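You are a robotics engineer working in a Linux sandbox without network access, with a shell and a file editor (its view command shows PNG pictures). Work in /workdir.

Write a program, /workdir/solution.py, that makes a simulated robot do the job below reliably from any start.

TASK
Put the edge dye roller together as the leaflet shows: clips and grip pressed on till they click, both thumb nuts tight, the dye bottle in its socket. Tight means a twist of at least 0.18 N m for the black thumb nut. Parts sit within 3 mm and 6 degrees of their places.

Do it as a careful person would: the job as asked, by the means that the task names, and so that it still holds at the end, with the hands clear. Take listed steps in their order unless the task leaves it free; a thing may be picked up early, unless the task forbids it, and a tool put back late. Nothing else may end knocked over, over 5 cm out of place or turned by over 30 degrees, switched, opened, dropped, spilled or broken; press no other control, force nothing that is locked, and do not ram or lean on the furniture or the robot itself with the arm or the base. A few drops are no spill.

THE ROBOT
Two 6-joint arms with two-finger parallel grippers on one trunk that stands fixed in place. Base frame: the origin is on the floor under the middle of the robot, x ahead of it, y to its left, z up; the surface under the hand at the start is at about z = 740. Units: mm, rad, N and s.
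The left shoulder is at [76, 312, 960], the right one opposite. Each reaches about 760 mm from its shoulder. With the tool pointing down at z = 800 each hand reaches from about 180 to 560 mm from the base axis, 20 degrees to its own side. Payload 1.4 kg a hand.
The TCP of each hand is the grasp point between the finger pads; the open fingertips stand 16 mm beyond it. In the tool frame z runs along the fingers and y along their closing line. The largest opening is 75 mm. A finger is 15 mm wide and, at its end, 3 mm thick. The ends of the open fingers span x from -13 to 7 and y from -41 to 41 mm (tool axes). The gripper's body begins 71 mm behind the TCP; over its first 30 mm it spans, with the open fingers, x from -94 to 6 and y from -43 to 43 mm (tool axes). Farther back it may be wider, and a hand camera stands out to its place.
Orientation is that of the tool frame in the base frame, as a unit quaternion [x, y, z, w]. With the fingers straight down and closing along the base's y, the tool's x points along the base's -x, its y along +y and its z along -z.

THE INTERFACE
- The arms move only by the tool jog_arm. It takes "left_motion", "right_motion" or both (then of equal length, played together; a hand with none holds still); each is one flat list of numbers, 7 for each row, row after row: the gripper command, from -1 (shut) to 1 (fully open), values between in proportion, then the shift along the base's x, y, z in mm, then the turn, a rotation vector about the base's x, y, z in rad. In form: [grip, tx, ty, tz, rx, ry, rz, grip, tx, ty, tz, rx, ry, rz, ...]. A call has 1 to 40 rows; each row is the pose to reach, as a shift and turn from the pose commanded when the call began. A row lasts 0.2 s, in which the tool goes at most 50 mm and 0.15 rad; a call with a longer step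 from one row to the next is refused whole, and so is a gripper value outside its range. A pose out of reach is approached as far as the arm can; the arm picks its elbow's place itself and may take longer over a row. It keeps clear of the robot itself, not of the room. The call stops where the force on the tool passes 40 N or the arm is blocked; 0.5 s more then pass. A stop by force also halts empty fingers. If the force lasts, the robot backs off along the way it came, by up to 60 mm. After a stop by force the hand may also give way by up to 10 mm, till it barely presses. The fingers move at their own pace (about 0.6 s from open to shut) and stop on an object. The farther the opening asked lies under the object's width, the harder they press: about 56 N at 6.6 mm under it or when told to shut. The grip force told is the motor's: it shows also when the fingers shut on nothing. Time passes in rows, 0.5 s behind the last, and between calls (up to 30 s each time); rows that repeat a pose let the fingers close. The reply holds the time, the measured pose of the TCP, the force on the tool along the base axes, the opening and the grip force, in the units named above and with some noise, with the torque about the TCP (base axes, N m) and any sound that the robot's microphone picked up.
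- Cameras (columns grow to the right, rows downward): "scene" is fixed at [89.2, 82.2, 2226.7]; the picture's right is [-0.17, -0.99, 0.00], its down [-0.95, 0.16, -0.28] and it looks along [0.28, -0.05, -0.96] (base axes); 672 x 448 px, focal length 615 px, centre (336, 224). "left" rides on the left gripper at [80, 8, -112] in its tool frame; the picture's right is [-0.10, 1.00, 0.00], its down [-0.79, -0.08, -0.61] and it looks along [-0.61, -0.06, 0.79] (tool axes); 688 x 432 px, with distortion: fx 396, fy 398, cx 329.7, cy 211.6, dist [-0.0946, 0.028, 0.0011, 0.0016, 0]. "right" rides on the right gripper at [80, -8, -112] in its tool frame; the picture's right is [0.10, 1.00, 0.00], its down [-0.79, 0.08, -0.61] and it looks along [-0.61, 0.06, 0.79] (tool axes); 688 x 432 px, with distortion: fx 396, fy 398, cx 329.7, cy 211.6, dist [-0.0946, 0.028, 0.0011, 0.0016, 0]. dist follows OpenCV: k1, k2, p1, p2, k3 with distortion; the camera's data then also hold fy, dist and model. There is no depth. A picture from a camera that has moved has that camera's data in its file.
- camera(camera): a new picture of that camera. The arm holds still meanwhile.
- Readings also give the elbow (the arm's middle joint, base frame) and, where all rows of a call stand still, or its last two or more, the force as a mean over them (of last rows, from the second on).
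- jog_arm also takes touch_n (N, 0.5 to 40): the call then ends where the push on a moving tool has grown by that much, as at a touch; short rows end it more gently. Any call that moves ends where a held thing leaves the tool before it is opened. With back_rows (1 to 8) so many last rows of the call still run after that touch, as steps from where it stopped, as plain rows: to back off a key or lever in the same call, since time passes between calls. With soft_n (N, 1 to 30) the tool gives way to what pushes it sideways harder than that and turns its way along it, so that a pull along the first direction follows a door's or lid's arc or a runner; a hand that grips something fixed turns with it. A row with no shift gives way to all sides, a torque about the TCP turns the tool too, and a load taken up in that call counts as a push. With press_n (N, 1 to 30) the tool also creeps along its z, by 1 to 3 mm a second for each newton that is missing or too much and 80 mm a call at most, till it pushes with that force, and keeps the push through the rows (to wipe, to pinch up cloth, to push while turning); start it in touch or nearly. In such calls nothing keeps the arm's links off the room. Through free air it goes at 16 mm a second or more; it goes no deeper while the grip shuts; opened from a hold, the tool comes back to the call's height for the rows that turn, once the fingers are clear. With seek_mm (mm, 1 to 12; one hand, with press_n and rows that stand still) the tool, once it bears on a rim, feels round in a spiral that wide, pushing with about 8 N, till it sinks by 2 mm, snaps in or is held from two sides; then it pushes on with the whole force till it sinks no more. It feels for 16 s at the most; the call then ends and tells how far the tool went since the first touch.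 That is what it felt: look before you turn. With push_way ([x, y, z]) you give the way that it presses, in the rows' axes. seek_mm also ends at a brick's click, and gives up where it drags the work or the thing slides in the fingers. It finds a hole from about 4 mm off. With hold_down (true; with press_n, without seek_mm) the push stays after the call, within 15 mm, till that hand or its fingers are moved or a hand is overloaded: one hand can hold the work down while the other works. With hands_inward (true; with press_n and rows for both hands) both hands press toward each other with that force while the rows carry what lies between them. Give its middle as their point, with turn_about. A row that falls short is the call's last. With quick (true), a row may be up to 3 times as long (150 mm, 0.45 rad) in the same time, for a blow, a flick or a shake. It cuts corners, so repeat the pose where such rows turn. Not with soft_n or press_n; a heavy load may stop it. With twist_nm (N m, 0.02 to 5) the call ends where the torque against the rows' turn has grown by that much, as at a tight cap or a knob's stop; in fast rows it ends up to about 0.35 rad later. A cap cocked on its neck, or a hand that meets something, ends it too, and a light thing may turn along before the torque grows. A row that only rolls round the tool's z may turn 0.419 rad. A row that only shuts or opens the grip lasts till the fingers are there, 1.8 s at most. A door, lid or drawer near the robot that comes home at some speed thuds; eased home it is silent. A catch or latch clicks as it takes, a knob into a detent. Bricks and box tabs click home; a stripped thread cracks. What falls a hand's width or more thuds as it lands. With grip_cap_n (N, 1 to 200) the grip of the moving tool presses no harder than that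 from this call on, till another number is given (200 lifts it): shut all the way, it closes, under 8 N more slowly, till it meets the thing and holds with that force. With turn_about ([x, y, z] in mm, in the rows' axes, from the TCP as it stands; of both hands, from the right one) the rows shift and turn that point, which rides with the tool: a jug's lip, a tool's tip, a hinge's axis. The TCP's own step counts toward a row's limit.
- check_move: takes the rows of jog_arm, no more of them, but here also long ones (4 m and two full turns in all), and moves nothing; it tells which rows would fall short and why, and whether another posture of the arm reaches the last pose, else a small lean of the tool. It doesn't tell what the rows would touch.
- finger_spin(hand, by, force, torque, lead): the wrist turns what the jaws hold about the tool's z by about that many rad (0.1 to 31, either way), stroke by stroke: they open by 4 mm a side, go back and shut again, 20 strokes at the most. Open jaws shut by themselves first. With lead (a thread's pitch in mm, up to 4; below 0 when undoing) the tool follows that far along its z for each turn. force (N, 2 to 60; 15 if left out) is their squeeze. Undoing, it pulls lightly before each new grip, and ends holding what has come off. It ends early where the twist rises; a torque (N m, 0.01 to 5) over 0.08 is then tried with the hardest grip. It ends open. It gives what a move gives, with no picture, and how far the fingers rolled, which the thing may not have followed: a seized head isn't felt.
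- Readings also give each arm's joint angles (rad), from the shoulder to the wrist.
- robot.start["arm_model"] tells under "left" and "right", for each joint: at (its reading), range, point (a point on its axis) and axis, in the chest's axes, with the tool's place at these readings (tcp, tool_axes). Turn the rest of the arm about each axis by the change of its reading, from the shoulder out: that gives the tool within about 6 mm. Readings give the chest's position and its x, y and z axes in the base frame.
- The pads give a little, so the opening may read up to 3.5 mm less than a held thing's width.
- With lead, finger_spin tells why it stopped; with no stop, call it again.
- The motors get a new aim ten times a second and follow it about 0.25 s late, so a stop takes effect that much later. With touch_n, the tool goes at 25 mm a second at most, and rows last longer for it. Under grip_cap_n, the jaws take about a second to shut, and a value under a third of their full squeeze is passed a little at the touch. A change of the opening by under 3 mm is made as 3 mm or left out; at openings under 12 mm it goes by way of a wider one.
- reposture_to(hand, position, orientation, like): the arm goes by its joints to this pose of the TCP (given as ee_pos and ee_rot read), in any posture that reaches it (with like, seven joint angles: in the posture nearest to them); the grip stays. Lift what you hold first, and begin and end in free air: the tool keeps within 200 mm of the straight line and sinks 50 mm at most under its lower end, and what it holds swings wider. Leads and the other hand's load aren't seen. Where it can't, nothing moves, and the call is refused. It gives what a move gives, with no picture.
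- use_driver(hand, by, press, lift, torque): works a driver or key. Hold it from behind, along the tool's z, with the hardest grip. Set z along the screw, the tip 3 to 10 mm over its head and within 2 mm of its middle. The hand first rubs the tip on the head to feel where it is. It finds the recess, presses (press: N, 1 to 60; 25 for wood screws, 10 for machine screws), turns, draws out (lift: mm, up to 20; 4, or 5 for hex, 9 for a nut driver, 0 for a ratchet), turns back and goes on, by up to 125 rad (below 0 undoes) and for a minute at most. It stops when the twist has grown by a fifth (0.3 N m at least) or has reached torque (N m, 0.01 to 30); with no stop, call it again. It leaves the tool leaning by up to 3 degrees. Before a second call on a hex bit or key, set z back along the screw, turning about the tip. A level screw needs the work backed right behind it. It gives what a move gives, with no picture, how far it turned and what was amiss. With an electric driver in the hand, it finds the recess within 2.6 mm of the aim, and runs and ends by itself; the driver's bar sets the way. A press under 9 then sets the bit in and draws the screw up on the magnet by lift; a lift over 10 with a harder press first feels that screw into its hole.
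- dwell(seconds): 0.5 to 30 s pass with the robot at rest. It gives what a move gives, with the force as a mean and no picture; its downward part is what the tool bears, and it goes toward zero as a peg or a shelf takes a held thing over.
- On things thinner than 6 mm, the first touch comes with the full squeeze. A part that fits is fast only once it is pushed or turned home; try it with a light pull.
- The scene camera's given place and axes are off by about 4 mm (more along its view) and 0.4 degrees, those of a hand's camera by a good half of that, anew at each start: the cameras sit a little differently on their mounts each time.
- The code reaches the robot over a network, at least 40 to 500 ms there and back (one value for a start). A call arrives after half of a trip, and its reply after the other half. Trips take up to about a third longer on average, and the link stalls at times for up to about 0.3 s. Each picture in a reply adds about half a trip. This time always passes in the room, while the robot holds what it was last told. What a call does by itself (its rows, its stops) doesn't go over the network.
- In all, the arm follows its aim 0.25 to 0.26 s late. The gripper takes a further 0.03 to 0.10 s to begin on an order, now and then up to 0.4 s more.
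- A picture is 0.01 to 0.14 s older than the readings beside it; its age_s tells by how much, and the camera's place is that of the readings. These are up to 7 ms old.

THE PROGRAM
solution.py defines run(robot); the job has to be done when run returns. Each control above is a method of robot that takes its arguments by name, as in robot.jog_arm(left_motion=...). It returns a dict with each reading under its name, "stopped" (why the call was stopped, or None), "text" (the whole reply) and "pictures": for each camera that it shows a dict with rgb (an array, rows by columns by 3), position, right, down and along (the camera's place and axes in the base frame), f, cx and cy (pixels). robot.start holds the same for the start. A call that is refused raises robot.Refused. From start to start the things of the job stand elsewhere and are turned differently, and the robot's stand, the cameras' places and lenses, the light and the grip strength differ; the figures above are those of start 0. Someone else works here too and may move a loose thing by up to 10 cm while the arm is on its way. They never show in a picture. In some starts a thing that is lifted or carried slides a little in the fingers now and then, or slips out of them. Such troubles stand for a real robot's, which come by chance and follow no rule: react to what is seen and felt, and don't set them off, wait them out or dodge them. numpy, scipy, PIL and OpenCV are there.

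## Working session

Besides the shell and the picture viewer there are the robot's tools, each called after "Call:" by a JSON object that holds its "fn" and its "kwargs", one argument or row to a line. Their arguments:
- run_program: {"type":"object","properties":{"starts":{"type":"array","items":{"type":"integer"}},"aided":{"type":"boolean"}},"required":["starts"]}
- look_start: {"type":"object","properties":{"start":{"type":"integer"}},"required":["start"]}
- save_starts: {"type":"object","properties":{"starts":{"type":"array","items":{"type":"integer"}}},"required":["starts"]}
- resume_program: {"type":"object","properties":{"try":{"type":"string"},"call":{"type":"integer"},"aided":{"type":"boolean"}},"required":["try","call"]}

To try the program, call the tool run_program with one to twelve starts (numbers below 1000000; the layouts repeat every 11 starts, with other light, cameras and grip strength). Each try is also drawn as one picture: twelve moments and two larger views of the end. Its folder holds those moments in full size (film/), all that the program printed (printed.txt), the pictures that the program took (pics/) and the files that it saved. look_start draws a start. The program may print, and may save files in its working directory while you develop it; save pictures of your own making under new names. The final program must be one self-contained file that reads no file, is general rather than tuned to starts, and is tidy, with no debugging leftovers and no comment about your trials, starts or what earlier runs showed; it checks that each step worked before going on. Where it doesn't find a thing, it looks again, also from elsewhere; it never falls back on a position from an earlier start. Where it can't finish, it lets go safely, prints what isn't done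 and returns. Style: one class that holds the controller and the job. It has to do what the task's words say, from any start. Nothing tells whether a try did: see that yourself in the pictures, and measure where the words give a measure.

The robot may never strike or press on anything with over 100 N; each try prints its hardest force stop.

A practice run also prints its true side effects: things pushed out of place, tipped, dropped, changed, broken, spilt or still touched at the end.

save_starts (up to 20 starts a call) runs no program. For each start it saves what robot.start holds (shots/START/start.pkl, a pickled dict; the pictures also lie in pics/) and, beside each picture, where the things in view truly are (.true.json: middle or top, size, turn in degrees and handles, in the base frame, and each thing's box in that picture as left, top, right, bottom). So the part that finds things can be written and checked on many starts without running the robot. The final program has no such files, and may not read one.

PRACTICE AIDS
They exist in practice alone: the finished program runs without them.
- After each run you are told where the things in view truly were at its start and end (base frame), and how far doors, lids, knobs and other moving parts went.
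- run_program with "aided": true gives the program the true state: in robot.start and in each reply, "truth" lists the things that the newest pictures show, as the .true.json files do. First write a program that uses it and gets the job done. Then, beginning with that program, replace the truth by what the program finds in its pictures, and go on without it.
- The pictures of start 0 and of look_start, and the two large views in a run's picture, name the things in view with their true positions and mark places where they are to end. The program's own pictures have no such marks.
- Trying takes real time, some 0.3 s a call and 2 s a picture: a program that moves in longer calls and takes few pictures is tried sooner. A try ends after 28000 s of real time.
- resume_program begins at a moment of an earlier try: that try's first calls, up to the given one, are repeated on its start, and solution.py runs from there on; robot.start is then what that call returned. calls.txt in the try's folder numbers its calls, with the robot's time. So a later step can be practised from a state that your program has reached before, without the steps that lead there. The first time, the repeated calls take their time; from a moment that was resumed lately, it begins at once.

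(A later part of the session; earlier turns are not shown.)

```bash
cd /workdir; cat src/e_job.py
```

```text
# ---------------------------------------------------------------- the job

CRUISE = TABLE + 125
SEEN, SURE = 0.4, 0.52
PICK_GAP, RELEASE_GAP = 6.0, 4.0


class Job:
    """Keeps an estimate of the arms and of everything on the table, and puts the roller together."""

    def __init__(self, robot):
        self.robot = robot
        self.rng = np.random.default_rng(0)
        self.things = []
        self.spread = np.diag(np.r_[FLAW_DOUBT, FLAW_DOUBT, np.zeros(6 * 20)])
        self.arms = [self.new_arm('left', 1, slice(0, FLAWS)), self.new_arm('right', -1, slice(FLAWS, 2 * FLAWS))]
        self.overview = None

    def new_arm(self, name, side, slot):
        start = self.robot.start
        read = frame(start[name + '_ee_pos'], Rotation.from_quat(start[name + '_ee_rot']).as_matrix())
        picture = start['pictures'][name]
        given = inv(read) @ given_camera(picture)
        gains = white_balance(picture, given_camera(picture))
        opening = start[name + '_gripper_width']
        return Record(name=name, side=side, slot=slot, shoulder=np.add(start['chest position'], (60, 300 * side, 0)),
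                      read=read, aim=read, opening=opening, asked=WIDEST, force=ORIGIN, torque=ORIGIN,
                      flaws=np.zeros(FLAWS), given=given, gains=[gains], load=None, parked=False,
                      mount=fitted_mount(dict(picture, levels=picture['rgb'] * gains), given, opening, self.rng))

    # ------------------------------------------------------------ what is where
    # One Kalman filter holds the errors of both arms' readings and of every thing's pose.
    # The pose of a held thing is kept in the tool frame.

    def tool(self, arm):
        """Where the hand truly is."""
        return nudged(arm.read, flaw_basis(arm.shoulder, arm.read) @ arm.flaws)

    def pose_of(self, thing):
        return thing.pose if thing.arm is None else self.tool(thing.arm) @ thing.pose

    def known(self, sort):
        return [thing for thing in self.things if thing.sort is sort]

    def standing(self, *but):
        """The things that no hand holds, as placed shapes."""
        return [(t.sort.form, t.pose) for t in self.things if t.arm is None and not any(t is b for b in but)]

    def add(self, sort, pose, own_doubt, on=None):
        first = min(set(range(2 * FLAWS, len(self.spread), 6)) - {t.slot.start for t in self.things})
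        thing = Record(sort=sort, pose=pose, slot=slice(first, first + 6), arm=None, seat=None, agreement=0.0)
        self.things.append(thing)
        self.tie(thing, self.riding(pose, on), own_doubt)
        return thing

    def forget(self, thing):
        self.things = [t for t in self.things if t is not thing]
        self.tie(thing, self.riding(thing.pose, None), 0)

    def riding(self, pose, on):
        """How the error of a pose follows from the state, where it rides on a thing or an arm."""
        rows = np.zeros((6, len(self.spread)))
        if any(on is arm for arm in self.arms):
            rows[:, on.slot] = lever(pose[:3, 3] - self.tool(on)[:3, 3]) @ flaw_basis(on.shoulder, on.read)
        elif on is not None:
            rows[:, on.slot] = lever(pose[:3, 3] - on.pose[:3, 3])
        return rows

    def tie(self, thing, rows, own_doubt):
        shared = rows @ self.spread
        self.spread[thing.slot], self.spread[:, thing.slot] = shared, shared.T
        self.spread[thing.slot, thing.slot] = shared @ rows.T + own_doubt

    def loosen(self, thing, more_doubt):
        self.spread[thing.slot, thing.slot] += more_doubt

    def relative(self, arm, thing):
        """How the error of a thing's pose, as the arm's camera would see it, follows from the state."""
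        if thing.arm is arm:
            rows = self.riding(None, None)
            rows[:, thing.slot] = in_axes(self.tool(arm))
            return rows
        return self.riding(thing.pose, thing) - self.riding(thing.pose, arm)

    def fuse(self, view, thing, fit):
        rows = self.relative(view.arm, thing)
        prior = rows @ self.spread @ rows.T
        ray = unit(fit.pose[:3, 3] - self.camera_of(view.arm)[:3, 3])
        floor = doubt(0.15, 0.15, 12 / thing.sort.radius + 0.05, 12 / thing.sort.radius + 0.05)
        floor[:3, :3] += 0.5 ** 2 * np.outer(ray, ray)
        soften = inv(np.eye(6) + fit.information @ floor)
        pull = soften @ (inv(prior) + fit.information) @ gap(fit.pose, self.pose_of(thing))
        gain = self.spread @ rows.T @ inv(np.eye(6) + soften @ fit.information @ prior)
        change = gain @ pull
        self.spread -= gain @ soften @ fit.information @ rows @ self.spread
        self.spread = (self.spread + self.spread.T) / 2
        for arm in self.arms:
            arm.flaws = arm.flaws + change[arm.slot]
        for each in self.things:
            twist, axis = change[each.slot], each.pose[:3, :3] @ each.sort.axis * each.sort.round
            each.pose = nudged(each.pose, np.r_[twist[:3], twist[3:] - axis * (axis @ twist[3:])])

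    def absorb(self, reply):
        for arm in self.arms:
            read = frame(reply[arm.name + '_ee_pos'], Rotation.from_quat(reply[arm.name + '_ee_rot']).as_matrix())
            moved = distance(read, arm.read)
            keep = np.r_[np.ones(FLAWS - 6), [np.exp(-moved / 150 - min(moved / 15, 0.15))] * 6]
            arm.flaws = arm.flaws * keep
            self.spread[arm.slot] *= keep[:, None]
            self.spread[:, arm.slot] *= keep
            self.spread[arm.slot, arm.slot] += np.diag(FLAW_DOUBT * (1 - keep ** 2))
            arm.read, arm.opening = read, reply[arm.name + '_gripper_width']
            arm.force, arm.torque = (np.array(reply[arm.name + key]) for key in ('_wrist_force', '_ft_torque'))

    # ------------------------------------------------------------ moving
    # Goals are true poses; arm.aim is the read pose at which the present command would leave an unloaded arm.

    def command_for(self, arm, goal, push=ORIGIN):
        """The command that brings the hand to a true pose and makes it push there."""
        read = nudged(goal, -flaw_basis(arm.shoulder, goal) @ arm.flaws)
        wrench = np.r_[push, ORIGIN]
        if arm.load:
            weight = Z * arm.load.sort.weight
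            wrench += np.r_[weight, np.cross(goal[:3, :3] @ carry(arm.load.pose, arm.load.sort.middle), weight)]
        J = jacobian(arm.shoulder, inverse(arm.shoulder, read)[0])
        return nudged(read, J @ (J.T @ wrench / 1000 / STIFFNESS))

    def send(self, arm, commands, **options):
        """Plays commands, one a row; tells whether the arm went all the way."""
        rows = []
        for command in commands:
            before = rows[-1] if rows else arm.aim
            count = int(distance(command, before) / 44) + 1
            rows += [nudged(before, gap(command, before) * (k + 1) / count) for k in range(count)]
        arm.parked = False
        for first in range(0, len(rows), 40):
            motion = [float(v) for row in rows[first:first + 40]
                      for v in (2 * arm.asked / WIDEST - 1, *gap(row, arm.aim))]
            self.reply = self.robot.jog_arm(**{arm.name + '_motion': motion}, **options)
            self.absorb(self.reply)
            if self.reply['stopped'] or 'out of reach' in self.reply['text']:
                arm.aim = arm.read
                return False
            arm.aim = rows[:first + 40][-1]
        return True

    def planned(self, arm):
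        """The true pose that the present command aims for."""
        here = self.tool(arm)
        return nudged(here, gap(arm.aim, self.command_for(arm, here)))

    def shaken(self, arm, command, swings=(1.8, -1.5, 1.2, -0.9, 0.6, 0)):
        """Commands that rock each joint through its friction, so that it stops near the last."""
        J = jacobian(arm.shoulder, inverse(arm.shoulder, command)[0])
        return [nudged(command, J @ DRAG * s) for s in swings]

    def glide(self, arm, goal, pace=12):
        return self.send(arm, line_to(arm.aim, self.command_for(arm, goal), pace))

    def settle(self, arm, goal, within=1.0, tries=4, pace=12):
        """Goes straight to a pose in free air, and corrects till it is there."""
        for attempt in range(tries):
            command = self.command_for(arm, goal)
            lead = line_to(arm.aim, command, pace) if distance(arm.aim, command) > 6 else []
            if not self.send(arm, lead + self.shaken(arm, command)):
                return False
            off = gap(self.tool(arm), goal)
            arm.aim = nudged(arm.aim, off * (0.7 if norm(off[:3]) > 2.5 else 0.45))
            if norm(off * (1, 1, 0.5, 50, 50, 50)) < within:
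                break
        return True

    def bulk(self, arm):
        """Points on the hand and what it holds, in the tool frame."""
        if arm.load:
            return np.r_[skin(arm.opening), carry(arm.load.pose, arm.load.sort.form.rows[::3, 0])]
        return np.r_[skin(arm.opening), skin(arm.asked)]

    def travel(self, arm, goal):
        """Goes up as far as needed, across and down to a pose, with the other arm out of the way."""
        for other in self.arms:
            if other is not arm and not other.parked and not self.is_home(arm, goal):
                self.park(other)
        for _ in range(3):
            start = self.planned(arm)
            q0, q1 = inverse(arm.shoulder, np.array([start, goal]))[0]
            ends = [forward(arm.shoulder, q0 + (q1 - q0) * s) for s in np.linspace(0, 1, 9)]
            length = sum(map(distance, ends, ends[1:]))
            across = np.array([forward(arm.shoulder, q0 + (q1 - q0) * s) for s in np.r_[0, eased(length, 38)]])
            points = self.bulk(arm) @ across[:, :3, :3].transpose(0, 2, 1) + across[:, None, :3, 3]
            ground = height_at(self.maps()[-1], points) + (14 if length > 60 else 0)
            if norm((goal - start)[:2, 3]) > 130:
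                ground = np.maximum(ground, CRUISE)
            lack = (ground - points[..., 2]).max(axis=1)
            level = (across[:, 2, 3] + lack)[lack > 0].max(initial=0)
            across[:, 2, 3] = np.maximum(across[:, 2, 3], level)
            path = list(across[1:])
            if level > start[2, 3] + 1:
                path = line_to(start, across[0], 30) + path
            if level > goal[2, 3] + 1:
                path += line_to(across[-1], goal, 24)
            if self.send(arm, [self.command_for(arm, within_reach(arm.shoulder, pose)) for pose in path]):
                return
            self.glide(arm, within_reach(arm.shoulder, shifted(self.tool(arm), 40 * Z)))
        raise RuntimeError(f'the {arm.name} arm is blocked')

    def home(self, arm):
        return frame(arm.shoulder + (120, 330 * arm.side, 70), aimed(70 * arm.side, 15, 0))

    def is_home(self, arm, pose):
        return distance(pose, self.home(arm)) < 1

    def park(self, arm):
        if not arm.parked:
            self.travel(arm, self.home(arm))
            arm.parked = True

    def maps(self, *but):
        return height_maps(self.standing(*but))

    def open_to(self, arm, opening, **options):
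        arm.asked = float(np.clip(opening, 0, WIDEST))
        self.send(arm, [arm.aim], **options)

    # ------------------------------------------------------------ seeing

    def camera_of(self, arm):
        return self.tool(arm) @ arm.mount

    def snap(self, arm):
        picture = self.robot.camera(camera=arm.name)['pictures'][arm.name]
        arm.read = given_camera(picture) @ inv(arm.given)
        if len(arm.gains) < 7 and picture['along'][2] < -0.6:
            arm.gains.append(white_balance(picture, self.camera_of(arm)))
        return Record(arm=arm, picture=dict(picture, levels=picture['rgb'] * np.median(arm.gains, axis=0).astype('f')))

    def around(self, arm, but=None):
        """Everything but one thing that can show in the arm's camera, as placed shapes."""
        return hand_items(self.tool(arm), arm.opening) + [
            (t.sort.form, self.pose_of(t)) for t in self.things if t is not but]

    def measure(self, view, thing, seed=None, form=None):
        """Corrects the estimate by a thing's edges; gives how well they agree, or None if it is out of sight."""
        rows = self.relative(view.arm, thing)
        fit = align(view.picture, self.camera_of(view.arm), form or thing.sort.form, self.pose_of(thing),
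                    rows @ self.spread @ rows.T, self.around(view.arm, thing), self.rng, seed)
        thing.agreement = fit and fit.agreement
        if fit and fit.agreement > SEEN:
            self.fuse(view, thing, fit)
        return thing.agreement

    def look(self, arm, *wanted):
        """Takes a picture, and measures the wanted things after the largest others in it."""
        view = self.snap(arm)
        camera, marks = self.camera_of(arm), []
        for thing in self.things:
            if thing.arm is None and not any(thing is w for w in wanted):
                pixels, depth = project(view.picture, camera, carry(thing.pose, thing.sort.form.corners))
                size = in_frame(view.picture, pixels, depth).mean() * thing.sort.radius / max(depth.mean(), 100)
                if size > 0.08 and depth.mean() < 420:
                    marks.append((size, thing))
        for thing in [t for _, t in sorted(marks, key=lambda m: -m[0])[:3]] + list(wanted):
            self.measure(view, thing)
        return view

    def go_and_look(self, spot, *wanted, away=230, side=None):
        """Looks at a spot from a free place, in a new direction each time that side is another number."""
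        best = []
        heights = self.maps()[-1]
        for arm in (arm for arm in self.arms if arm.load is None):
            azimuth, points = heading(spot - arm.shoulder), skin(WIDEST)
            for pitch in (-15, 0, 12, 24, 36):
                for roll in (-70, -35, 0, 35, 70):
                    R = aimed(azimuth, pitch, roll)
                    ray = R @ unit((-0.5, 0, 0.86))
                    for back in range(away, away + 160, 15):
                        pose = frame(spot - ray * back - R @ arm.mount[:3, 3], R)
                        placed = carry(pose, points)
                        if (placed[:, 2] > np.maximum(height_at(heights, placed) + 12, self.lowest_safe())).all():
                            room = inverse(arm.shoulder, pose)[1]
                            cost = (back / 60 + abs(ray[2] + 0.8) * 12 + abs(roll - 45 * (side or 0)) / 25
                                    + 1.5 * arm.parked + norm(spot - arm.shoulder) / 100)
                            if room > 0.06:
                                best.append((cost, arm, pose))
                            break
        if not best:
            return None
        _, arm, pose = min(best, key=lambda b: b[0])
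        arm.asked = WIDEST
        self.travel(arm, pose)
        return self.look(arm, *wanted)

    def lowest_safe(self):
        """How low a hand may go over ground that has not been looked at."""
        return TABLE + 55 if self.known(BOTTLE) and all(map(self.known, FIXTURES)) else CRUISE

    def floor_at(self, point):
        for thing in self.things:
            if thing.sort in FIXTURES:
                slab = thing.sort.form.solids[0].corners.max(axis=0)
                if (np.abs(carry(inv(thing.pose), point)[:2]) < slab[:2]).all():
                    return TABLE + slab[2]
        return TABLE

    def recognise(self, view, sort, spot, reach):
        """The best fit of a part that is not known yet within reach of a spot, lying flat or else askew."""
        arm, fixture = view.arm, sort in FIXTURES
        camera, others = self.camera_of(arm), self.around(arm)
        hiding = hand_items(self.tool(arm), arm.opening) + self.standing(*[t for t in self.things if t.sort in FIXTURES])
        found = scan(view.picture, camera, sort, stances(sort, 6 if fixture else 15), spot[:2] - reach,
                     spot[:2] + reach, TABLE, hiding)

        def tried(pose, own_doubt):
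            rows = self.riding(pose, arm)
            fit = align(view.picture, camera, sort.laden, pose, own_doubt + rows @ self.spread @ rows.T, others,
                        self.rng, pose)
            return [Record(fit=fit, guess=pose, own_doubt=own_doubt, score=fit.agreement)] if fit else []

        flat = []
        for _, pose in distinct(found, sort, 3 if fixture else 7, sort.radius / 2, 25):
            ray = carry(pose, sort.middle) - camera[:3, 3]
            floor = self.floor_at(carry(pose, sort.middle) + ray * 9 / ray[2])
            flat += tried(shifted(pose, ray * (floor - TABLE) / ray[2]), doubt(6, 0.4, 0.3, 7))
        flat.sort(key=lambda f: -f.score)
        heights = self.maps()[-1]
        askew = [f for each in flat[:0 if fixture else 3]
                 if height_at(heights, carry(each.fit.pose, sort.form.corners)).max() > TABLE + MARGINS[-1] + 2
                 for f in tried(each.fit.pose, doubt(5, 5, 9, 5)) if lowest(sort.form, f.fit.pose) > TABLE - 6]
        return max(flat + askew, key=lambda f: f.score - 0.06 * (f.own_doubt[2, 2] > 1), default=None)

    def adopt(self, view, sort, found):
        thing = self.add(sort, found.guess, found.own_doubt + doubt(30, 0, 0, 10))
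        self.measure(view, thing, found.fit.pose, sort.laden)
        thing.agreement = None
        return thing

    def leads(self, sort):
        """Places where the scene camera shows something like that part, which no known thing accounts for."""
        if self.overview is None:
            for arm in self.arms:
                self.park(arm)
            picture = self.robot.camera(camera='scene')['pictures']['scene']
            self.overview = dict(picture, levels=picture['rgb'] * white_balance(picture, given_camera(picture)))
        hiding = self.standing(*[t for t in self.things if t.sort in FIXTURES and sort not in FIXTURES])
        turns = stances(sort, 6 if sort in FIXTURES else 15 if sort.radius > 30 else 45)
        found = scan(self.overview, given_camera(self.overview), sort, turns, *WORK_AREA, TABLE, hiding)
        spots = [carry(pose, sort.middle) for _, pose in distinct(found, sort, 12, max(30, sort.radius * 0.7))]
        return [s for s in spots if s[0] > WORK_AREA[0, 0] and min(norm(s - a.shoulder) for a in self.arms) < 745][:6]

    def places_to_look(self, sort, near):
        if near is not None:
            yield near, 50, 0
            yield near, 130, 1
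            self.overview = None
        for spot in self.leads(sort):
            yield spot, 45, 0
        for spot in lattice((310, -600, TABLE), (710, 600, TABLE), 200):
            yield spot, 130, -1

    def find(self, sort, near=None):
        """Looks for one more thing of a sort: near a place, where the scene camera hints, then everywhere."""
        for spot, reach, side in self.places_to_look(sort, near):
            view = self.go_and_look(spot, away=int(200 + sort.radius / 2 + reach / 2), side=side)
            found = view and self.recognise(view, sort, spot, reach)
            if not found or found.score < SEEN:
                continue
            thing = self.adopt(view, sort, found)
            for rider, place in sort.riders:
                self.add(rider, thing.pose @ frame(place), doubt(1.0, 0.4, 0.6, 0.8), thing)
            if sort in FIXTURES and found.score > SURE:
                return thing
            spot = carry(thing.pose, sort.middle)
            view = self.go_and_look(spot, thing, away=int(190 + sort.radius / 2), side=side - 1 if side > -1 else 1)
            if sort in FIXTURES or (thing.agreement or 0) > max(SURE, found.score - 0.12):
                return thing
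            self.forget(thing)
            found = view and self.recognise(view, sort, spot, 35)
            if found and found.score > SURE:
                return self.adopt(view, sort, found)
        raise RuntimeError(f'no {sort.name} can be found')

    def survey(self):
        for sort in FIXTURES + LOOSE:
            while len(self.known(sort)) < max(1, len(sort.seats)):
                self.find(sort)

    # ------------------------------------------------------------ planning

    def grasp_costs(self, sort, grasps, poses, maps, finger_gap, steepest, run_up=ORIGIN):
        """What it costs each arm to hold a part at each pose by each grasp, and the best spin of the part for that."""
        turned = np.array(poses)[:, None] @ sort.spins
        local = np.array([g.pose for g in grasps])
        own, widths, spots = (np.array(v) for v in zip(*[(g.cost, g.pinch.width, g.spot) for g in grasps]))
        up = turned[..., 2, :3]
        n, s, g = np.nonzero((np.abs(up @ local[:, :3, 1].T) < np.sin(rad(steepest)))
                             & (up @ local[:, :3, 2].T < -0.2) & np.isfinite(own))
        tools = turned[n, s] @ local[g]
        before = tools.copy()
        before[:, :3, 3] += run_up
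        above = before.copy()
        above[:, 2, 3] += 25
        room = np.array([np.min([inverse(arm.shoulder, p)[1] for p in (tools, before, above)], axis=0)
                         for arm in self.arms])
        free = np.zeros(len(tools))
        for width in set(widths):
            k = np.flatnonzero((widths[g] == width) & (room.max(axis=0) > 0.03))
            points = np.r_[skin(min(width + 2 * finger_gap, WIDEST)), skin(width)[:2 * len(FINGER_SKIN):2]]
            free[k] = clearance(maps, tools[k], points)
            if abs(run_up[1]) > 1:
                free[k] = np.minimum(free[k], clearance(maps, before[k], points))
        overhang = np.einsum('kij,kj->ki', turned[n, s, :3, :3], sort.middle - spots[g])
        twist = sort.weight * (np.cross(overhang, Z) * tools[:, :3, 1]).sum(axis=1)
        cost = (own[g] + np.interp(free, (0, *MARGINS), (np.inf, 5, 1.6, 0.4, 0)) + (twist / 25) ** 2
                + 2 * (1 + tools[:, 2, 2]) + 4 * tools[:, 2, 1] ** 2
                + np.where(room > 0.03, 40 * np.maximum(0.25 - room, 0) ** 2 + 0.03 / np.maximum(room, 0.03), np.inf))
        table = np.full((len(turned), 2, len(grasps), len(sort.spins)), np.inf, np.float32)
        table[n, :, g, s] = np.nan_to_num(cost.T, nan=np.inf, posinf=np.inf)
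        return table.min(axis=3), table.argmin(axis=3)

    def free_spots(self, thing, maps):
        """A few places on the bare table, with room around them, to set a part down."""
        room = cv2.distanceTransform((maps[0] < TABLE + 2).astype(np.uint8), cv2.DIST_L2, 3)
        spots = lattice((290, -520, TABLE), (560, 520, TABLE), 15)
        wide = height_at(room, spots) - thing.sort.radius
        base = self.known(BASE)[0].pose[:3, 3]
        in_the_way = np.exp(-((spots[:, 1] - base[1]) / 130) ** 2) * (thing.sort is BOTTLE)
        worth = np.minimum(wide, 65) - np.abs(spots[:, 1]) / 25 - np.abs(spots[:, 0] - 380) / 8 - 40 * in_the_way
        chosen = []
        for k in np.argsort(-worth):
            if wide[k] > 25 and len(chosen) < 4 and all(norm(spots[k] - other) > 130 for other in chosen):
                chosen.append(spots[k])
        return chosen

    def plan(self, thing, seat, held=None, aside=False):
        """The first move on the cheapest way of a part to its seat, by way of the table where it must be.

        held: the arm and grasp that already hold it; aside: the first move has to end on the table."""
        sort, maps = thing.sort, self.maps(thing)
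        grasps = grasps_of(sort)
        if held:
            grasps = grasps + [held.grasp]
            start = np.full((2, len(grasps)), np.inf)
            start[int(held.arm is self.arms[1]), -1] = 0
        else:
            (start,), (spin,) = self.grasp_costs(sort, grasps, [thing.pose], maps, PICK_GAP, 22)
        goals = [self.seat_pose(sort, seat)]
        (fit,), (end_spin,) = self.grasp_costs(sort, grasps, goals, maps, RELEASE_GAP, 46, -sort.way * (sort.entry + 6))
        total = start + fit + (np.inf if aside else 0)
        a, g = np.unravel_index(total.argmin(), total.shape)
        goal, cost = goals[0] @ sort.spins[end_spin[a, g]], total[a, g]
        if cost > 14:
            goals = [resting(sort, R, spot) for spot in self.free_spots(thing, maps)
                     for R in stances(sort, 30, fallen=False)]
            take, spins = self.grasp_costs(sort, grasps, goals, maps, PICK_GAP, 8)
            leans = round(360 / LEAN_STEP)
            tips = (0, -1, 1, -2, 2) if sort in LOOSE or sort is GRIP else (0,)
            index = np.arange(len(grasps))
            like = np.array([np.where(index < len(sort.grasps), index // leans * leans + (index + k) % leans, index)
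                             for k in tips])
            put = take[:, :, like] + 0.7 * np.square(tips)[:, None]
            to_go = fit
            for _ in range(3):
                onward = put.min(axis=2) + 10 + np.minimum((take + to_go).min(axis=(1, 2)), 1000)[:, None, None]
                to_go = np.minimum(fit, onward.min(axis=0))
            if (start + onward).min() < min(cost, np.inf if aside else 1000):
                n, a, g = np.unravel_index((start + onward).argmin(), onward.shape)
                other = like[put[n, a, :, g].argmin(), g]
                goal = goals[n] @ sort.spins[spins[n, a, other]] @ grasps[other].pose @ inv(grasps[g].pose)
                goal, cost, seat = shifted(goal, Z * (TABLE - lowest(sort.form, goal))), (start + onward).min(), None
        if not np.isfinite(cost):
            return None
        return Record(arm=self.arms[a], grasp=grasps[g], spin=None if held else sort.spins[spin[a, g]], goal=goal,
                      seat=seat, cost=cost)

    def seat_pose(self, sort, seat):
        return self.known(BASE)[0].pose @ sort.seats[seat]
```

```bash
cd /workdir; for f in dev/env.py dev/wrap.py dev/sim.py dev/ov.py dev/ed.py tmp/t6.py; do echo "#### $f"; cat $f; done; cat tmp/o1.txt tmp/o2.txt
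```

```text
#### dev/env.py
import sys,os; sys.path.insert(0,'/workdir/dev'); os.environ['OPENBLAS_NUM_THREADS']='1'
import lib,pickle,time,json,glob
for _f in sorted(glob.glob('/workdir/src/*.py')): exec(compile(open(_f).read(),_f,'exec'))
np.set_printoptions(precision=2,suppress=True,linewidth=200)
rng=np.random.default_rng(0)
def draw(p,cam,items,scene,sc=2,col=(255,0,255),im=None):
    if im is None: im=cv2.resize(p['rgb'],None,fx=sc,fy=sc,interpolation=cv2.INTER_CUBIC)
    for f,M in items:
        for q in outline(p,cam,f,M,scene).pixels: cv2.circle(im,tuple(((q+.5)*sc*16-8).round().astype(int)),11,col,-1,cv2.LINE_AA,4)
    return im
def show(ims,out='/workdir/tmp/a.png',cols=2,flip=False):
    ims=[(i[::-1,::-1] if flip else i) for i in ims]
    H=max(i.shape[0] for i in ims);W=max(i.shape[1] for i in ims)
    ims=[np.pad(i,((0,H-i.shape[0]),(0,W-i.shape[1]),(0,0))) for i in ims]
    while len(ims)%cols: ims.append(ims[0]*0)
    cv2.imwrite(out,np.vstack([np.hstack(ims[i:i+cols]) for i in range(0,len(ims),cols)])[:,:,::-1])
NAMES={'dye trough':TROUGH,'small dye bottle':BOTTLE,'bearing cheek':CHEEK,'black wiper bar':WIPER,'brass roller':ROLLER,'steel work plate':PLATE,'blue guide fence':FENCE,'red bearing clip':CLIP,'black turning grip':GRIP,'black thumb nut':NUT,'roller parts board':PARTS_BOARD,'roller rest':ROLLER_REST}
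#### dev/wrap.py
"""dev wrapper: logging, snapshots, resume"""
exec(open('/workdir/dev/env.py').read())
import io,copy,traceback
KINDS={k.name:k for k in FIXTURES+STEPS}
class P(pickle.Pickler):
    def persistent_id(s,o):
        if isinstance(o,Record) and hasattr(o,'spins') and KINDS.get(o.name) is o: return o.name
class U(pickle.Unpickler):
    def persistent_load(s,n): return KINDS[n]
def dumps(o):
    b=io.BytesIO(); P(b).dump(o); return b.getvalue()
def loads(b): return U(io.BytesIO(b)).load()
class Spy:
    def __init__(s,r,n=0): s.r=r; s.n=n; s.start=r.start; s.Refused=r.Refused; s.clock=r.start.get('clock',0); s.truth=r.start.get('truth'); s.job=None
    def __getattr__(s,name):
        def f(**k):
            if s.job is not None: s.job.snapshot()
            s.n+=1; r=getattr(s.r,name)(**k); s.clock=r.get('clock',s.clock); s.truth=r.get('truth',s.truth)
            if name=='camera' and s.job is not None:
                p=r['pictures'][k['camera']]; pickle.dump((dict(p,rgb=cv2.imencode('.png',p['rgb'],[cv2.IMWRITE_PNG_COMPRESSION,1])[1]),k['camera']),open(f'st/p{s.n}.pkl','wb'))
            if name!='camera':
                x=[l for l in r['text'].split('\n') if l and not l.startswith(('left_','right_','chest','clock','left joints','right joints'))]
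                if x: s.job.log('   !!',' / '.join(x)[:330])
                pickle.dump((s.n,name,k,{a:b for a,b in r.items() if a not in('pictures','truth')}),s.job.mvf); s.job.mvf.flush()
            return r
        return f
SKIP=('robot','logf','mvf','overview','reply','t0')
def fmt(v,d=1): return '('+' '.join(f'{x:.{d}f}' for x in np.ravel(v))+')'
def tw(t): return fmt(t[:3])+fmt(np.degrees(t[3:]))
def pf(M): return fmt(M[:3,3])+fmt(Rotation.from_matrix(M[:3,:3]).as_euler('ZYX',degrees=True))
class Dev(Job):
    def __init__(s,robot,state=None,n=0):
        s.logf=open('log.txt','w'); s.mvf=open('mv.pkl','wb'); os.makedirs('st',exist_ok=True); s.t0=time.process_time(); s.line=[]
        spy=Spy(robot,n)
        if state is None: Job.__init__(s,spy)
        else:
            s.__dict__.update(loads(open(state,'rb').read())); s.robot=spy; s.overview=None; s.line=[]
        spy.job=s
    def log(s,*a):
        s.flush(); print(f'[{s.robot.n} {s.robot.clock:.0f}s]',*a,file=s.logf,flush=True)
    def flush(s):
        if s.line: l=s.line; s.line=[]; print('      ',' '.join(l),file=s.logf,flush=True)
    def snapshot(s):
        open(f'st/{s.robot.n}.pkl','wb').write(dumps({k:v for k,v in s.__dict__.items() if k not in SKIP}))
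    def snap(s,arm):
        v=Job.snap(s,arm); s.flush(); s.line=[f'pic{s.robot.n} {arm.name[0]}']; return v
    def measure(s,view,thing,*k):
        def rel(): return inv(s.tool(view.arm))@s.pose_of(thing)
        a=rel(); r=Job.measure(s,view,thing,*k); d=in_axes(s.tool(view.arm))@gap(rel(),a)
        s.line.append(f'{thing.sort.name[:7]}:{r:.2f}{fmt(d[:3])}{np.degrees(norm(d[3:])):.1f}' if r is not None else f'{thing.sort.name}:-'); return r
    def recognise(s,view,sort,spot,reach):
        f=Job.recognise(s,view,sort,spot,reach)
        s.log('recognise',sort.name,fmt(spot,0),reach,*((f'{f.score:.2f}',pf(f.fit.pose),'askew'*int(f.own_doubt[2,2]>1)) if f else ())); return f
    def find(s,sort,near=None):
        t=Job.find(s,sort,near); s.log('FOUND',sort.name,pf(t.pose)); return t
    def go(s,fn,limit=2400):
        lib.watchdog(limit)
        try: fn()
        except BaseException: s.log(traceback.format_exc()); print(traceback.format_exc()[-700:])
        s.snapshot(); s.log('END cpu',round(time.process_time()-s.t0))
        for a in s.arms: s.log(a.name,'flaws',fmt(np.degrees(a.flaws[:6])))
def restore(run,n):
    """the job as it was after call n of a run (offline)"""
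    j=Job.__new__(Job); j.__dict__.update(loads(open(f'/workdir/runs/{run}/st/{n}.pkl','rb').read())); return j
def picture(run,k):
    d=f'/workdir/runs/{run}'
    if os.path.exists(f'{d}/st/p{k}.pkl'):
        p,h=pickle.load(open(f'{d}/st/p{k}.pkl','rb')); p['rgb']=cv2.imdecode(p['rgb'],1); return p,h
    calls=[int(l.split()[0]) for l in open(d+'/calls.txt') if 'camera' in l]
    f=[x for x in sorted(glob.glob(d+'/pics/*.json')) if '/000_' not in x and 'true' not in x][calls.index(k)]; p=json.load(open(f)); p={a:(np.array(b) if isinstance(b,list) else b) for a,b in p.items()}
    p['rgb']=cv2.imread(f[:-5]+'.png')[:,:,::-1].copy(); return p,f[:-5].split('_')[-1]
#### dev/sim.py
"""offline kinematic mock with a crude renderer; usage: sim.py START [method]"""
exec(open('/workdir/dev/wrap.py').read())
BASES={0:(545,-47),1:(491,-200),2:(545,3),3:(533,-43),4:(533.6,-50.1),5:(541,-51),6:(542,52),7:(594,52),8:(540,-40),9:(536,49),10:(510,200)}
def layout(st):
    f=f'/workdir/dev/layout{st}.pkl'
    if os.path.exists(f): return [[KINDS[n],M] for n,M in pickle.load(open(f,'rb'))]
    T=json.load(open(f'/workdir/shots/{st}/pics/000_scene.true.json'))['things']; W=[[BASE,frame((*BASES[st],740))]]
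    for x in T:
        s=NAMES[x['name']]; R=turn(Z,x['yaw']+90)
        if s is WIPER or s is PLATE:
            b=PARTS_BOARD if s is WIPER else ROLLER_REST; q=[p for r,p in b.riders if r is s][0]
            M=frame(np.r_[(x['centre']-R@np.array(q,float))[:2],740],R); W.append([b,M]); W+=[[r,M@frame(p)] for r,p in b.riders]
        if s in LOOSE:
            if x['tilt']>60: R=R@turn(X,90 if x['tilt']<130 else 180)
            W.append([s,resting(s,R,np.r_[x['centre'][:2],x['foot_top_z'][0]])])
    return W
RAYS={}
def render(p,cam,items):
    h,w=p['rgb'].shape[:2]; key=(p['f'],p['cx'])
    if key not in RAYS:
        r=sight(p,np.eye(4),np.stack(np.meshgrid(np.arange(w),np.arange(h)),-1).reshape(-1,2)).reshape(h,w,3); RAYS[key]=r.astype('f')
    rays=RAYS[key]; im=np.tile(np.float32(TONES['table']),(h,w,1)); zb=np.full((h,w),1e9,'f'); eye=cam[:3,3]
    for form,M in items:
        for so in form.solids:
            C=carry(M,so.corners); px,d=project(p,cam,C)
            if d.min()<4: continue
            lo=np.clip(px.min(0)-8,0,(w,h)).astype(int); hi=np.clip(px.max(0)+9,0,(w,h)).astype(int)
            if (hi-lo).min()<1: continue
            sl=np.s_[lo[1]:hi[1],lo[0]:hi[0]]; L=inv(M)@cam; n=(so.planes[:,:3]@L[:3,:3]).astype('f')
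            slope=rays[sl]@n.T+1e-9; t=-(so.planes[:,:3]@L[:3,3]+so.planes[:,3]).astype('f')/slope
            ent=np.where(slope<0,t,0); k=ent.argmax(-1); e=ent.max(-1); hit=(e<np.where(slope>0,t,1e9).min(-1))&(e<zb[sl])&(e>0)
            tone=np.nan_to_num(np.array(TONES[so.tone],float),nan=150); sh=0.75+0.3*(so.planes[:,:3]@M[:3,:3].T)@unit((0.5,0.3,0.8))
            zb[sl][hit]=e[hit]; im[sl][hit]=sh[k[hit],None]*tone
    return np.clip(cv2.GaussianBlur(im,(0,0),0.8)+rng.normal(size=im.shape)*1.5,0,255).astype(np.uint8)
class Sim:
    class Refused(Exception): pass
    def __init__(s,st):
        s.start=pickle.load(open(f'/workdir/shots/{st}/start.pkl','rb')); s.W=layout(st%11); s.st={k:v for k,v in s.start.items() if k!='pictures'}; s.st['text']=''
        s.cmd={h:lib.pose(s.st,h) for h in('left','right')}; s.mount={h:inv(s.cmd[h])@given_camera(s.start['pictures'][h]) for h in s.cmd}
        s.held={h:None for h in s.cmd}; s.w={h:75. for h in s.cmd}; s.n=0; s.spin=0
        s.start=dict(s.start,pictures={h:s.camera(h)['pictures'][h] for h in('left','right','scene')})
    def camera(s,camera):
        p=dict(s.start['pictures'][camera]); items=[(k.form,M) for k,M in s.W]
        if camera=='scene': cam=given_camera(p)
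        else:
            cam=s.cmd[camera]@s.mount[camera]; p.update(position=cam[:3,3],right=cam[:3,0],down=cam[:3,1],along=cam[:3,2]); items+=hand_items(s.cmd[camera],s.w[camera])[1:]
        p['rgb']=render(p,cam,items); s.n+=1; s.st['clock']+=.3
        return {'pictures':{camera:p},'text':'','stopped':None}
    def jog_arm(s,left_motion=None,right_motion=None,**k):
        s.n+=1; s.st=dict(s.st,text='',stopped=None)
        for h,m in(('left',left_motion),('right',right_motion)):
            if m is None: continue
            m=np.array(m).reshape(-1,7); assert 0<len(m)<=40 and abs(m[:,0]).max()<=1; M0=prev=s.cmd[h]; s.st['clock']+=len(m)*.2+.8
            for r in m:
                F=nudged(M0,r[1:]); g=gap(F,prev); assert norm(g[:3])<50 and norm(g[3:])<.15,'step'
                if inverse(lib.SH[h],F)[1]<-.03: print('unreachable row',s.n,h,F[:3,3])
                prev=F; ask=(r[0]+1)*37.5
                if s.held[h] and ask>s.w[h]+1: s.held[h]=None
                if not s.held[h]:
                    if ask<s.w[h]-1:
                        for t in s.W:
                            for q in t[0].pinches:
                                for S in t[0].spins:
                                    L=inv(F)@t[1]@S
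                                    if not s.held[h] and abs((L[:3,:3]@q.axis)[1])>.98 and norm(carry(L,q.point)-(0,0,9))<10 and ask<q.width<s.w[h]+1: s.held[h]=(t,inv(F)@t[1]); s.w[h]=q.width-1
                    if not s.held[h]: s.w[h]=ask
                else: s.held[h][0][1]=F@s.held[h][1]
            s.cmd[h]=F; s.st[h+'_ee_pos']=list(F[:3,3]); s.st[h+'_ee_rot']=list(Rotation.from_matrix(F[:3,:3]).as_quat()); s.st[h+'_gripper_width']=s.w[h]
        return s.st
if __name__=='__main__':
    st=int(sys.argv[1]); d=f'/workdir/runs/sim{st}'; os.system(f'rm -rf {d}'); os.makedirs(d); os.chdir(d); sim=Sim(st); sim.n=0
    j=Dev(sim); j.go(getattr(j,sys.argv[2] if len(sys.argv)>2 else 'work'),500)
#### dev/ov.py
"""ov.py run pic [pic..] : overlay of the belief after each picture; run:pic also allowed; env Z=zoom on thing name"""
exec(open('/workdir/dev/wrap.py').read())
ims=[]; run=None; sc=float(os.environ.get('S',1)); Zm=os.environ.get('Z')
for a in sys.argv[1:]:
    if not a.isdigit(): run=a; continue
    k=int(a); p,h=picture(run,k); j=restore(run,k); arm=j.arms[h=='right']; cam=j.camera_of(arm); sc_=j.around(arm)
    im=draw(p,cam,sc_[5:],sc_,sc) if not os.environ.get('RAW') else cv2.resize(p['rgb'],None,fx=sc,fy=sc,interpolation=cv2.INTER_CUBIC)
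    if Zm:
        pt=j.tool(arm)[:3,3]+j.tool(arm)[:3,2]*14 if Zm=='tcp' else min((carry(j.pose_of(t),t.sort.middle) for t in j.known(KINDS[Zm])),key=lambda c:norm(c-j.tool(arm)[:3,3]))
        u,v=(project(p,cam,pt)[0]*sc).astype(int); W=int(os.environ.get('W',220)); im=np.pad(im,((W,W),(W,W),(0,0)))[max(v,0)+W//4:max(v,0)+2*W-W//4,max(u,0):max(u,0)+2*W]
    im=im[::-1,::-1].copy(); cv2.putText(im,f'{run} {k}',(4,16),0,.5,(255,255,0),1); ims.append(im)
show(ims,cols=int(os.environ.get('C',2)))
#### dev/ed.py
def sub(f,a,b):
    f='/workdir/'+f; s=open(f).read(); assert s.count(a)==1,(f,s.count(a),a); open(f,'w').write(s.replace(a,b))
def J(a,b): sub('src/e_job.py',a,b)
def method(name,new,f='src/e_job.py'):
    import re
    f='/workdir/'+f; s=open(f).read(); m=re.search(r'^( *)def '+name+r'\(',s,re.M); assert m,name
    ind=m.group(1); e=re.search(r'\n\n+(?='+ind+r'[^\s]|\Z)' if not ind else r'\n\n+(?= {0,4}[^\s])|\n*\Z',s[m.start():]); end=m.start()+e.start() if e else len(s)
    open(f,'w').write(s[:m.start()]+new.strip('\n')+s[end:])
#### tmp/t6.py
exec(open('/workdir/dev/sim.py').read().split("if __name__")[0])
BASES.update({10:(482.5,199),1:(483,-199),8:(533,-50),6:(534,50),0:(533,-50),2:(533,0),3:(533,-50),4:(533,-50),5:(533,-50),7:(583,50),9:(533,50)})
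q=np.array([.3,.5,1.4,.7,.3,-.5]); sh=np.array([60,300,960.]); Jn=np.array([gap(forward(sh,q+e*1e-6),forward(sh,q))/1e-6 for e in np.eye(6)]).T; assert abs(Jn-jacobian(sh,q)).max()<1e-2
for st in map(int,sys.argv[1:]):
    j=Job(Sim(st)); o=f'L{st}'; t0=time.time()
    for s,M in layout(st): j.add(s,M,doubt(1,1,1,1))
    b=j.things[0].pose
    for t in list(j.things):
        if t.sort in LOOSE and (abs(t.pose[:2,3]-b[:2,3])<(85,105)).all(): j.forget(t); j.add(t.sort,resting(t.sort,LEVEL,np.array([330,200,740.])),doubt(1,1,1,1))
    for sort in STEPS:
        for seat in range(len(sort.seats)):
            t=[t for t in j.known(sort) if t.seat is None][0]; o+=f' {sort.name[:3]}:'
            for k in range(4):
                m=j.plan(t,seat)
                if m is None: o+='NONE'; break
                T=m.goal@m.grasp.pose; o+=f'{m.arm.name[0]}{m.cost:.0f}/{angle(T[:3,2],-Z):.0f}'; t.pose=m.goal
                if m.seat is not None: break
                o+='>'; R=min(stances(sort,2,False),key=lambda R:norm(rotvec(nearest_spin(sort,frame(R=R),t.pose)[:3,:3]@t.pose[:3,:3].T))); t.pose=resting(sort,R,np.r_[carry(t.pose,sort.middle)[:2],740])
            t.pose=j.seat_pose(sort,seat); t.seat=seat
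    print(o,round(time.time()-t0),flush=True)
L0 tro:l3/38 che:l3/45 che:l2/30 rol:r1/23 wip:l7/45 cli:NONE cli:l21/30>r7/23 gri:r2/8 pla:r7/23 fen:r2/30 nut:r1/8 nut:r3/45 bot:l1/30 4
L1 tro:r2/8 che:l12/15>r2/15 che:l3/53 rol:r1/0 wip:l21/30>r5/15 cli:r5/0 cli:NONE gri:r1/0 pla:r4/8 fen:r1/15 nut:r1/0 nut:r2/38 bot:r3/45 2
L2 tro:l2/30 che:l2/38 che:l2/23 rol:r1/30 wip:l7/38 cli:NONE cli:l6/8 gri:r3/45 pla:NONE fen:r2/30 nut:l1/8 nut:l2/38 bot:l14/8>l2/60 3
L3 tro:l3/38 che:l3/45 che:l2/30 rol:r1/23 wip:l7/45 cli:l20/38>r4/8 cli:l7/30 gri:r2/15 pla:r7/23 fen:r2/30 nut:r2/30 nut:r3/45 bot:l2/53 2
L4 tro:l20/38>r2/23 che:l3/45 che:l2/30 rol:r1/23 wip:l7/45 cli:l8/45 cli:l39/0>l25/45>r7/23 gri:r2/15 pla:r7/23 fen:r2/30 nut:r1/8 nut:r2/38 bot:l1/30 3
L5 tro:l3/38 che:l3/45 che:l2/30 rol:r1/23 wip:l7/45 cli:r8/45 cli:NONE gri:r2/15 pla:r7/23 fen:r2/30 nut:l2/38 nut:r2/38 bot:l3/53 3
L6 tro:l2/30 che:l2/30 che:l1/15 rol:l1/38 wip:l6/30 cli:r8/38 cli:l5/0 gri:r3/38 pla:NONE fen:r4/38 nut:l3/45 nut:r4/53 bot:l15/15>l2/60 2
L7 tro:l2/30 che:l2/38 che:l2/30 rol:r2/45 wip:l7/38 cli:l8/38 cli:l9/30 gri:r3/33 pla:NONE fen:r3/53 nut:r2/38 nut:r17/53>l3/45 bot:l2/45 2
L8 tro:l4/38 che:l3/45 che:l2/30 rol:r1/23 wip:l7/45 cli:r4/8 cli:l7/30 gri:r2/15 pla:r7/23 fen:r2/30 nut:NONE nut:r25/45>l3/68 bot:l1/38 3
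L9 tro:l2/23 che:l2/30 che:l1/15 rol:r1/38 wip:l6/30 cli:l29/30>l7/23 cli:l8/45 gri:r3/38 pla:NONE fen:r3/45 nut:l1/0 nut:r5/45 bot:l1/23 2
L10 tro:l3/38 che:l1/8 che:l1/8 rol:l1/23 wip:l7/15 cli:l3/0 cli:l9/8 gri:r6/45 pla:r26/0>l8/0 fen:r12/8>l1/8 nut:r3/45 nut:l2/23 bot:l0/0 1
```

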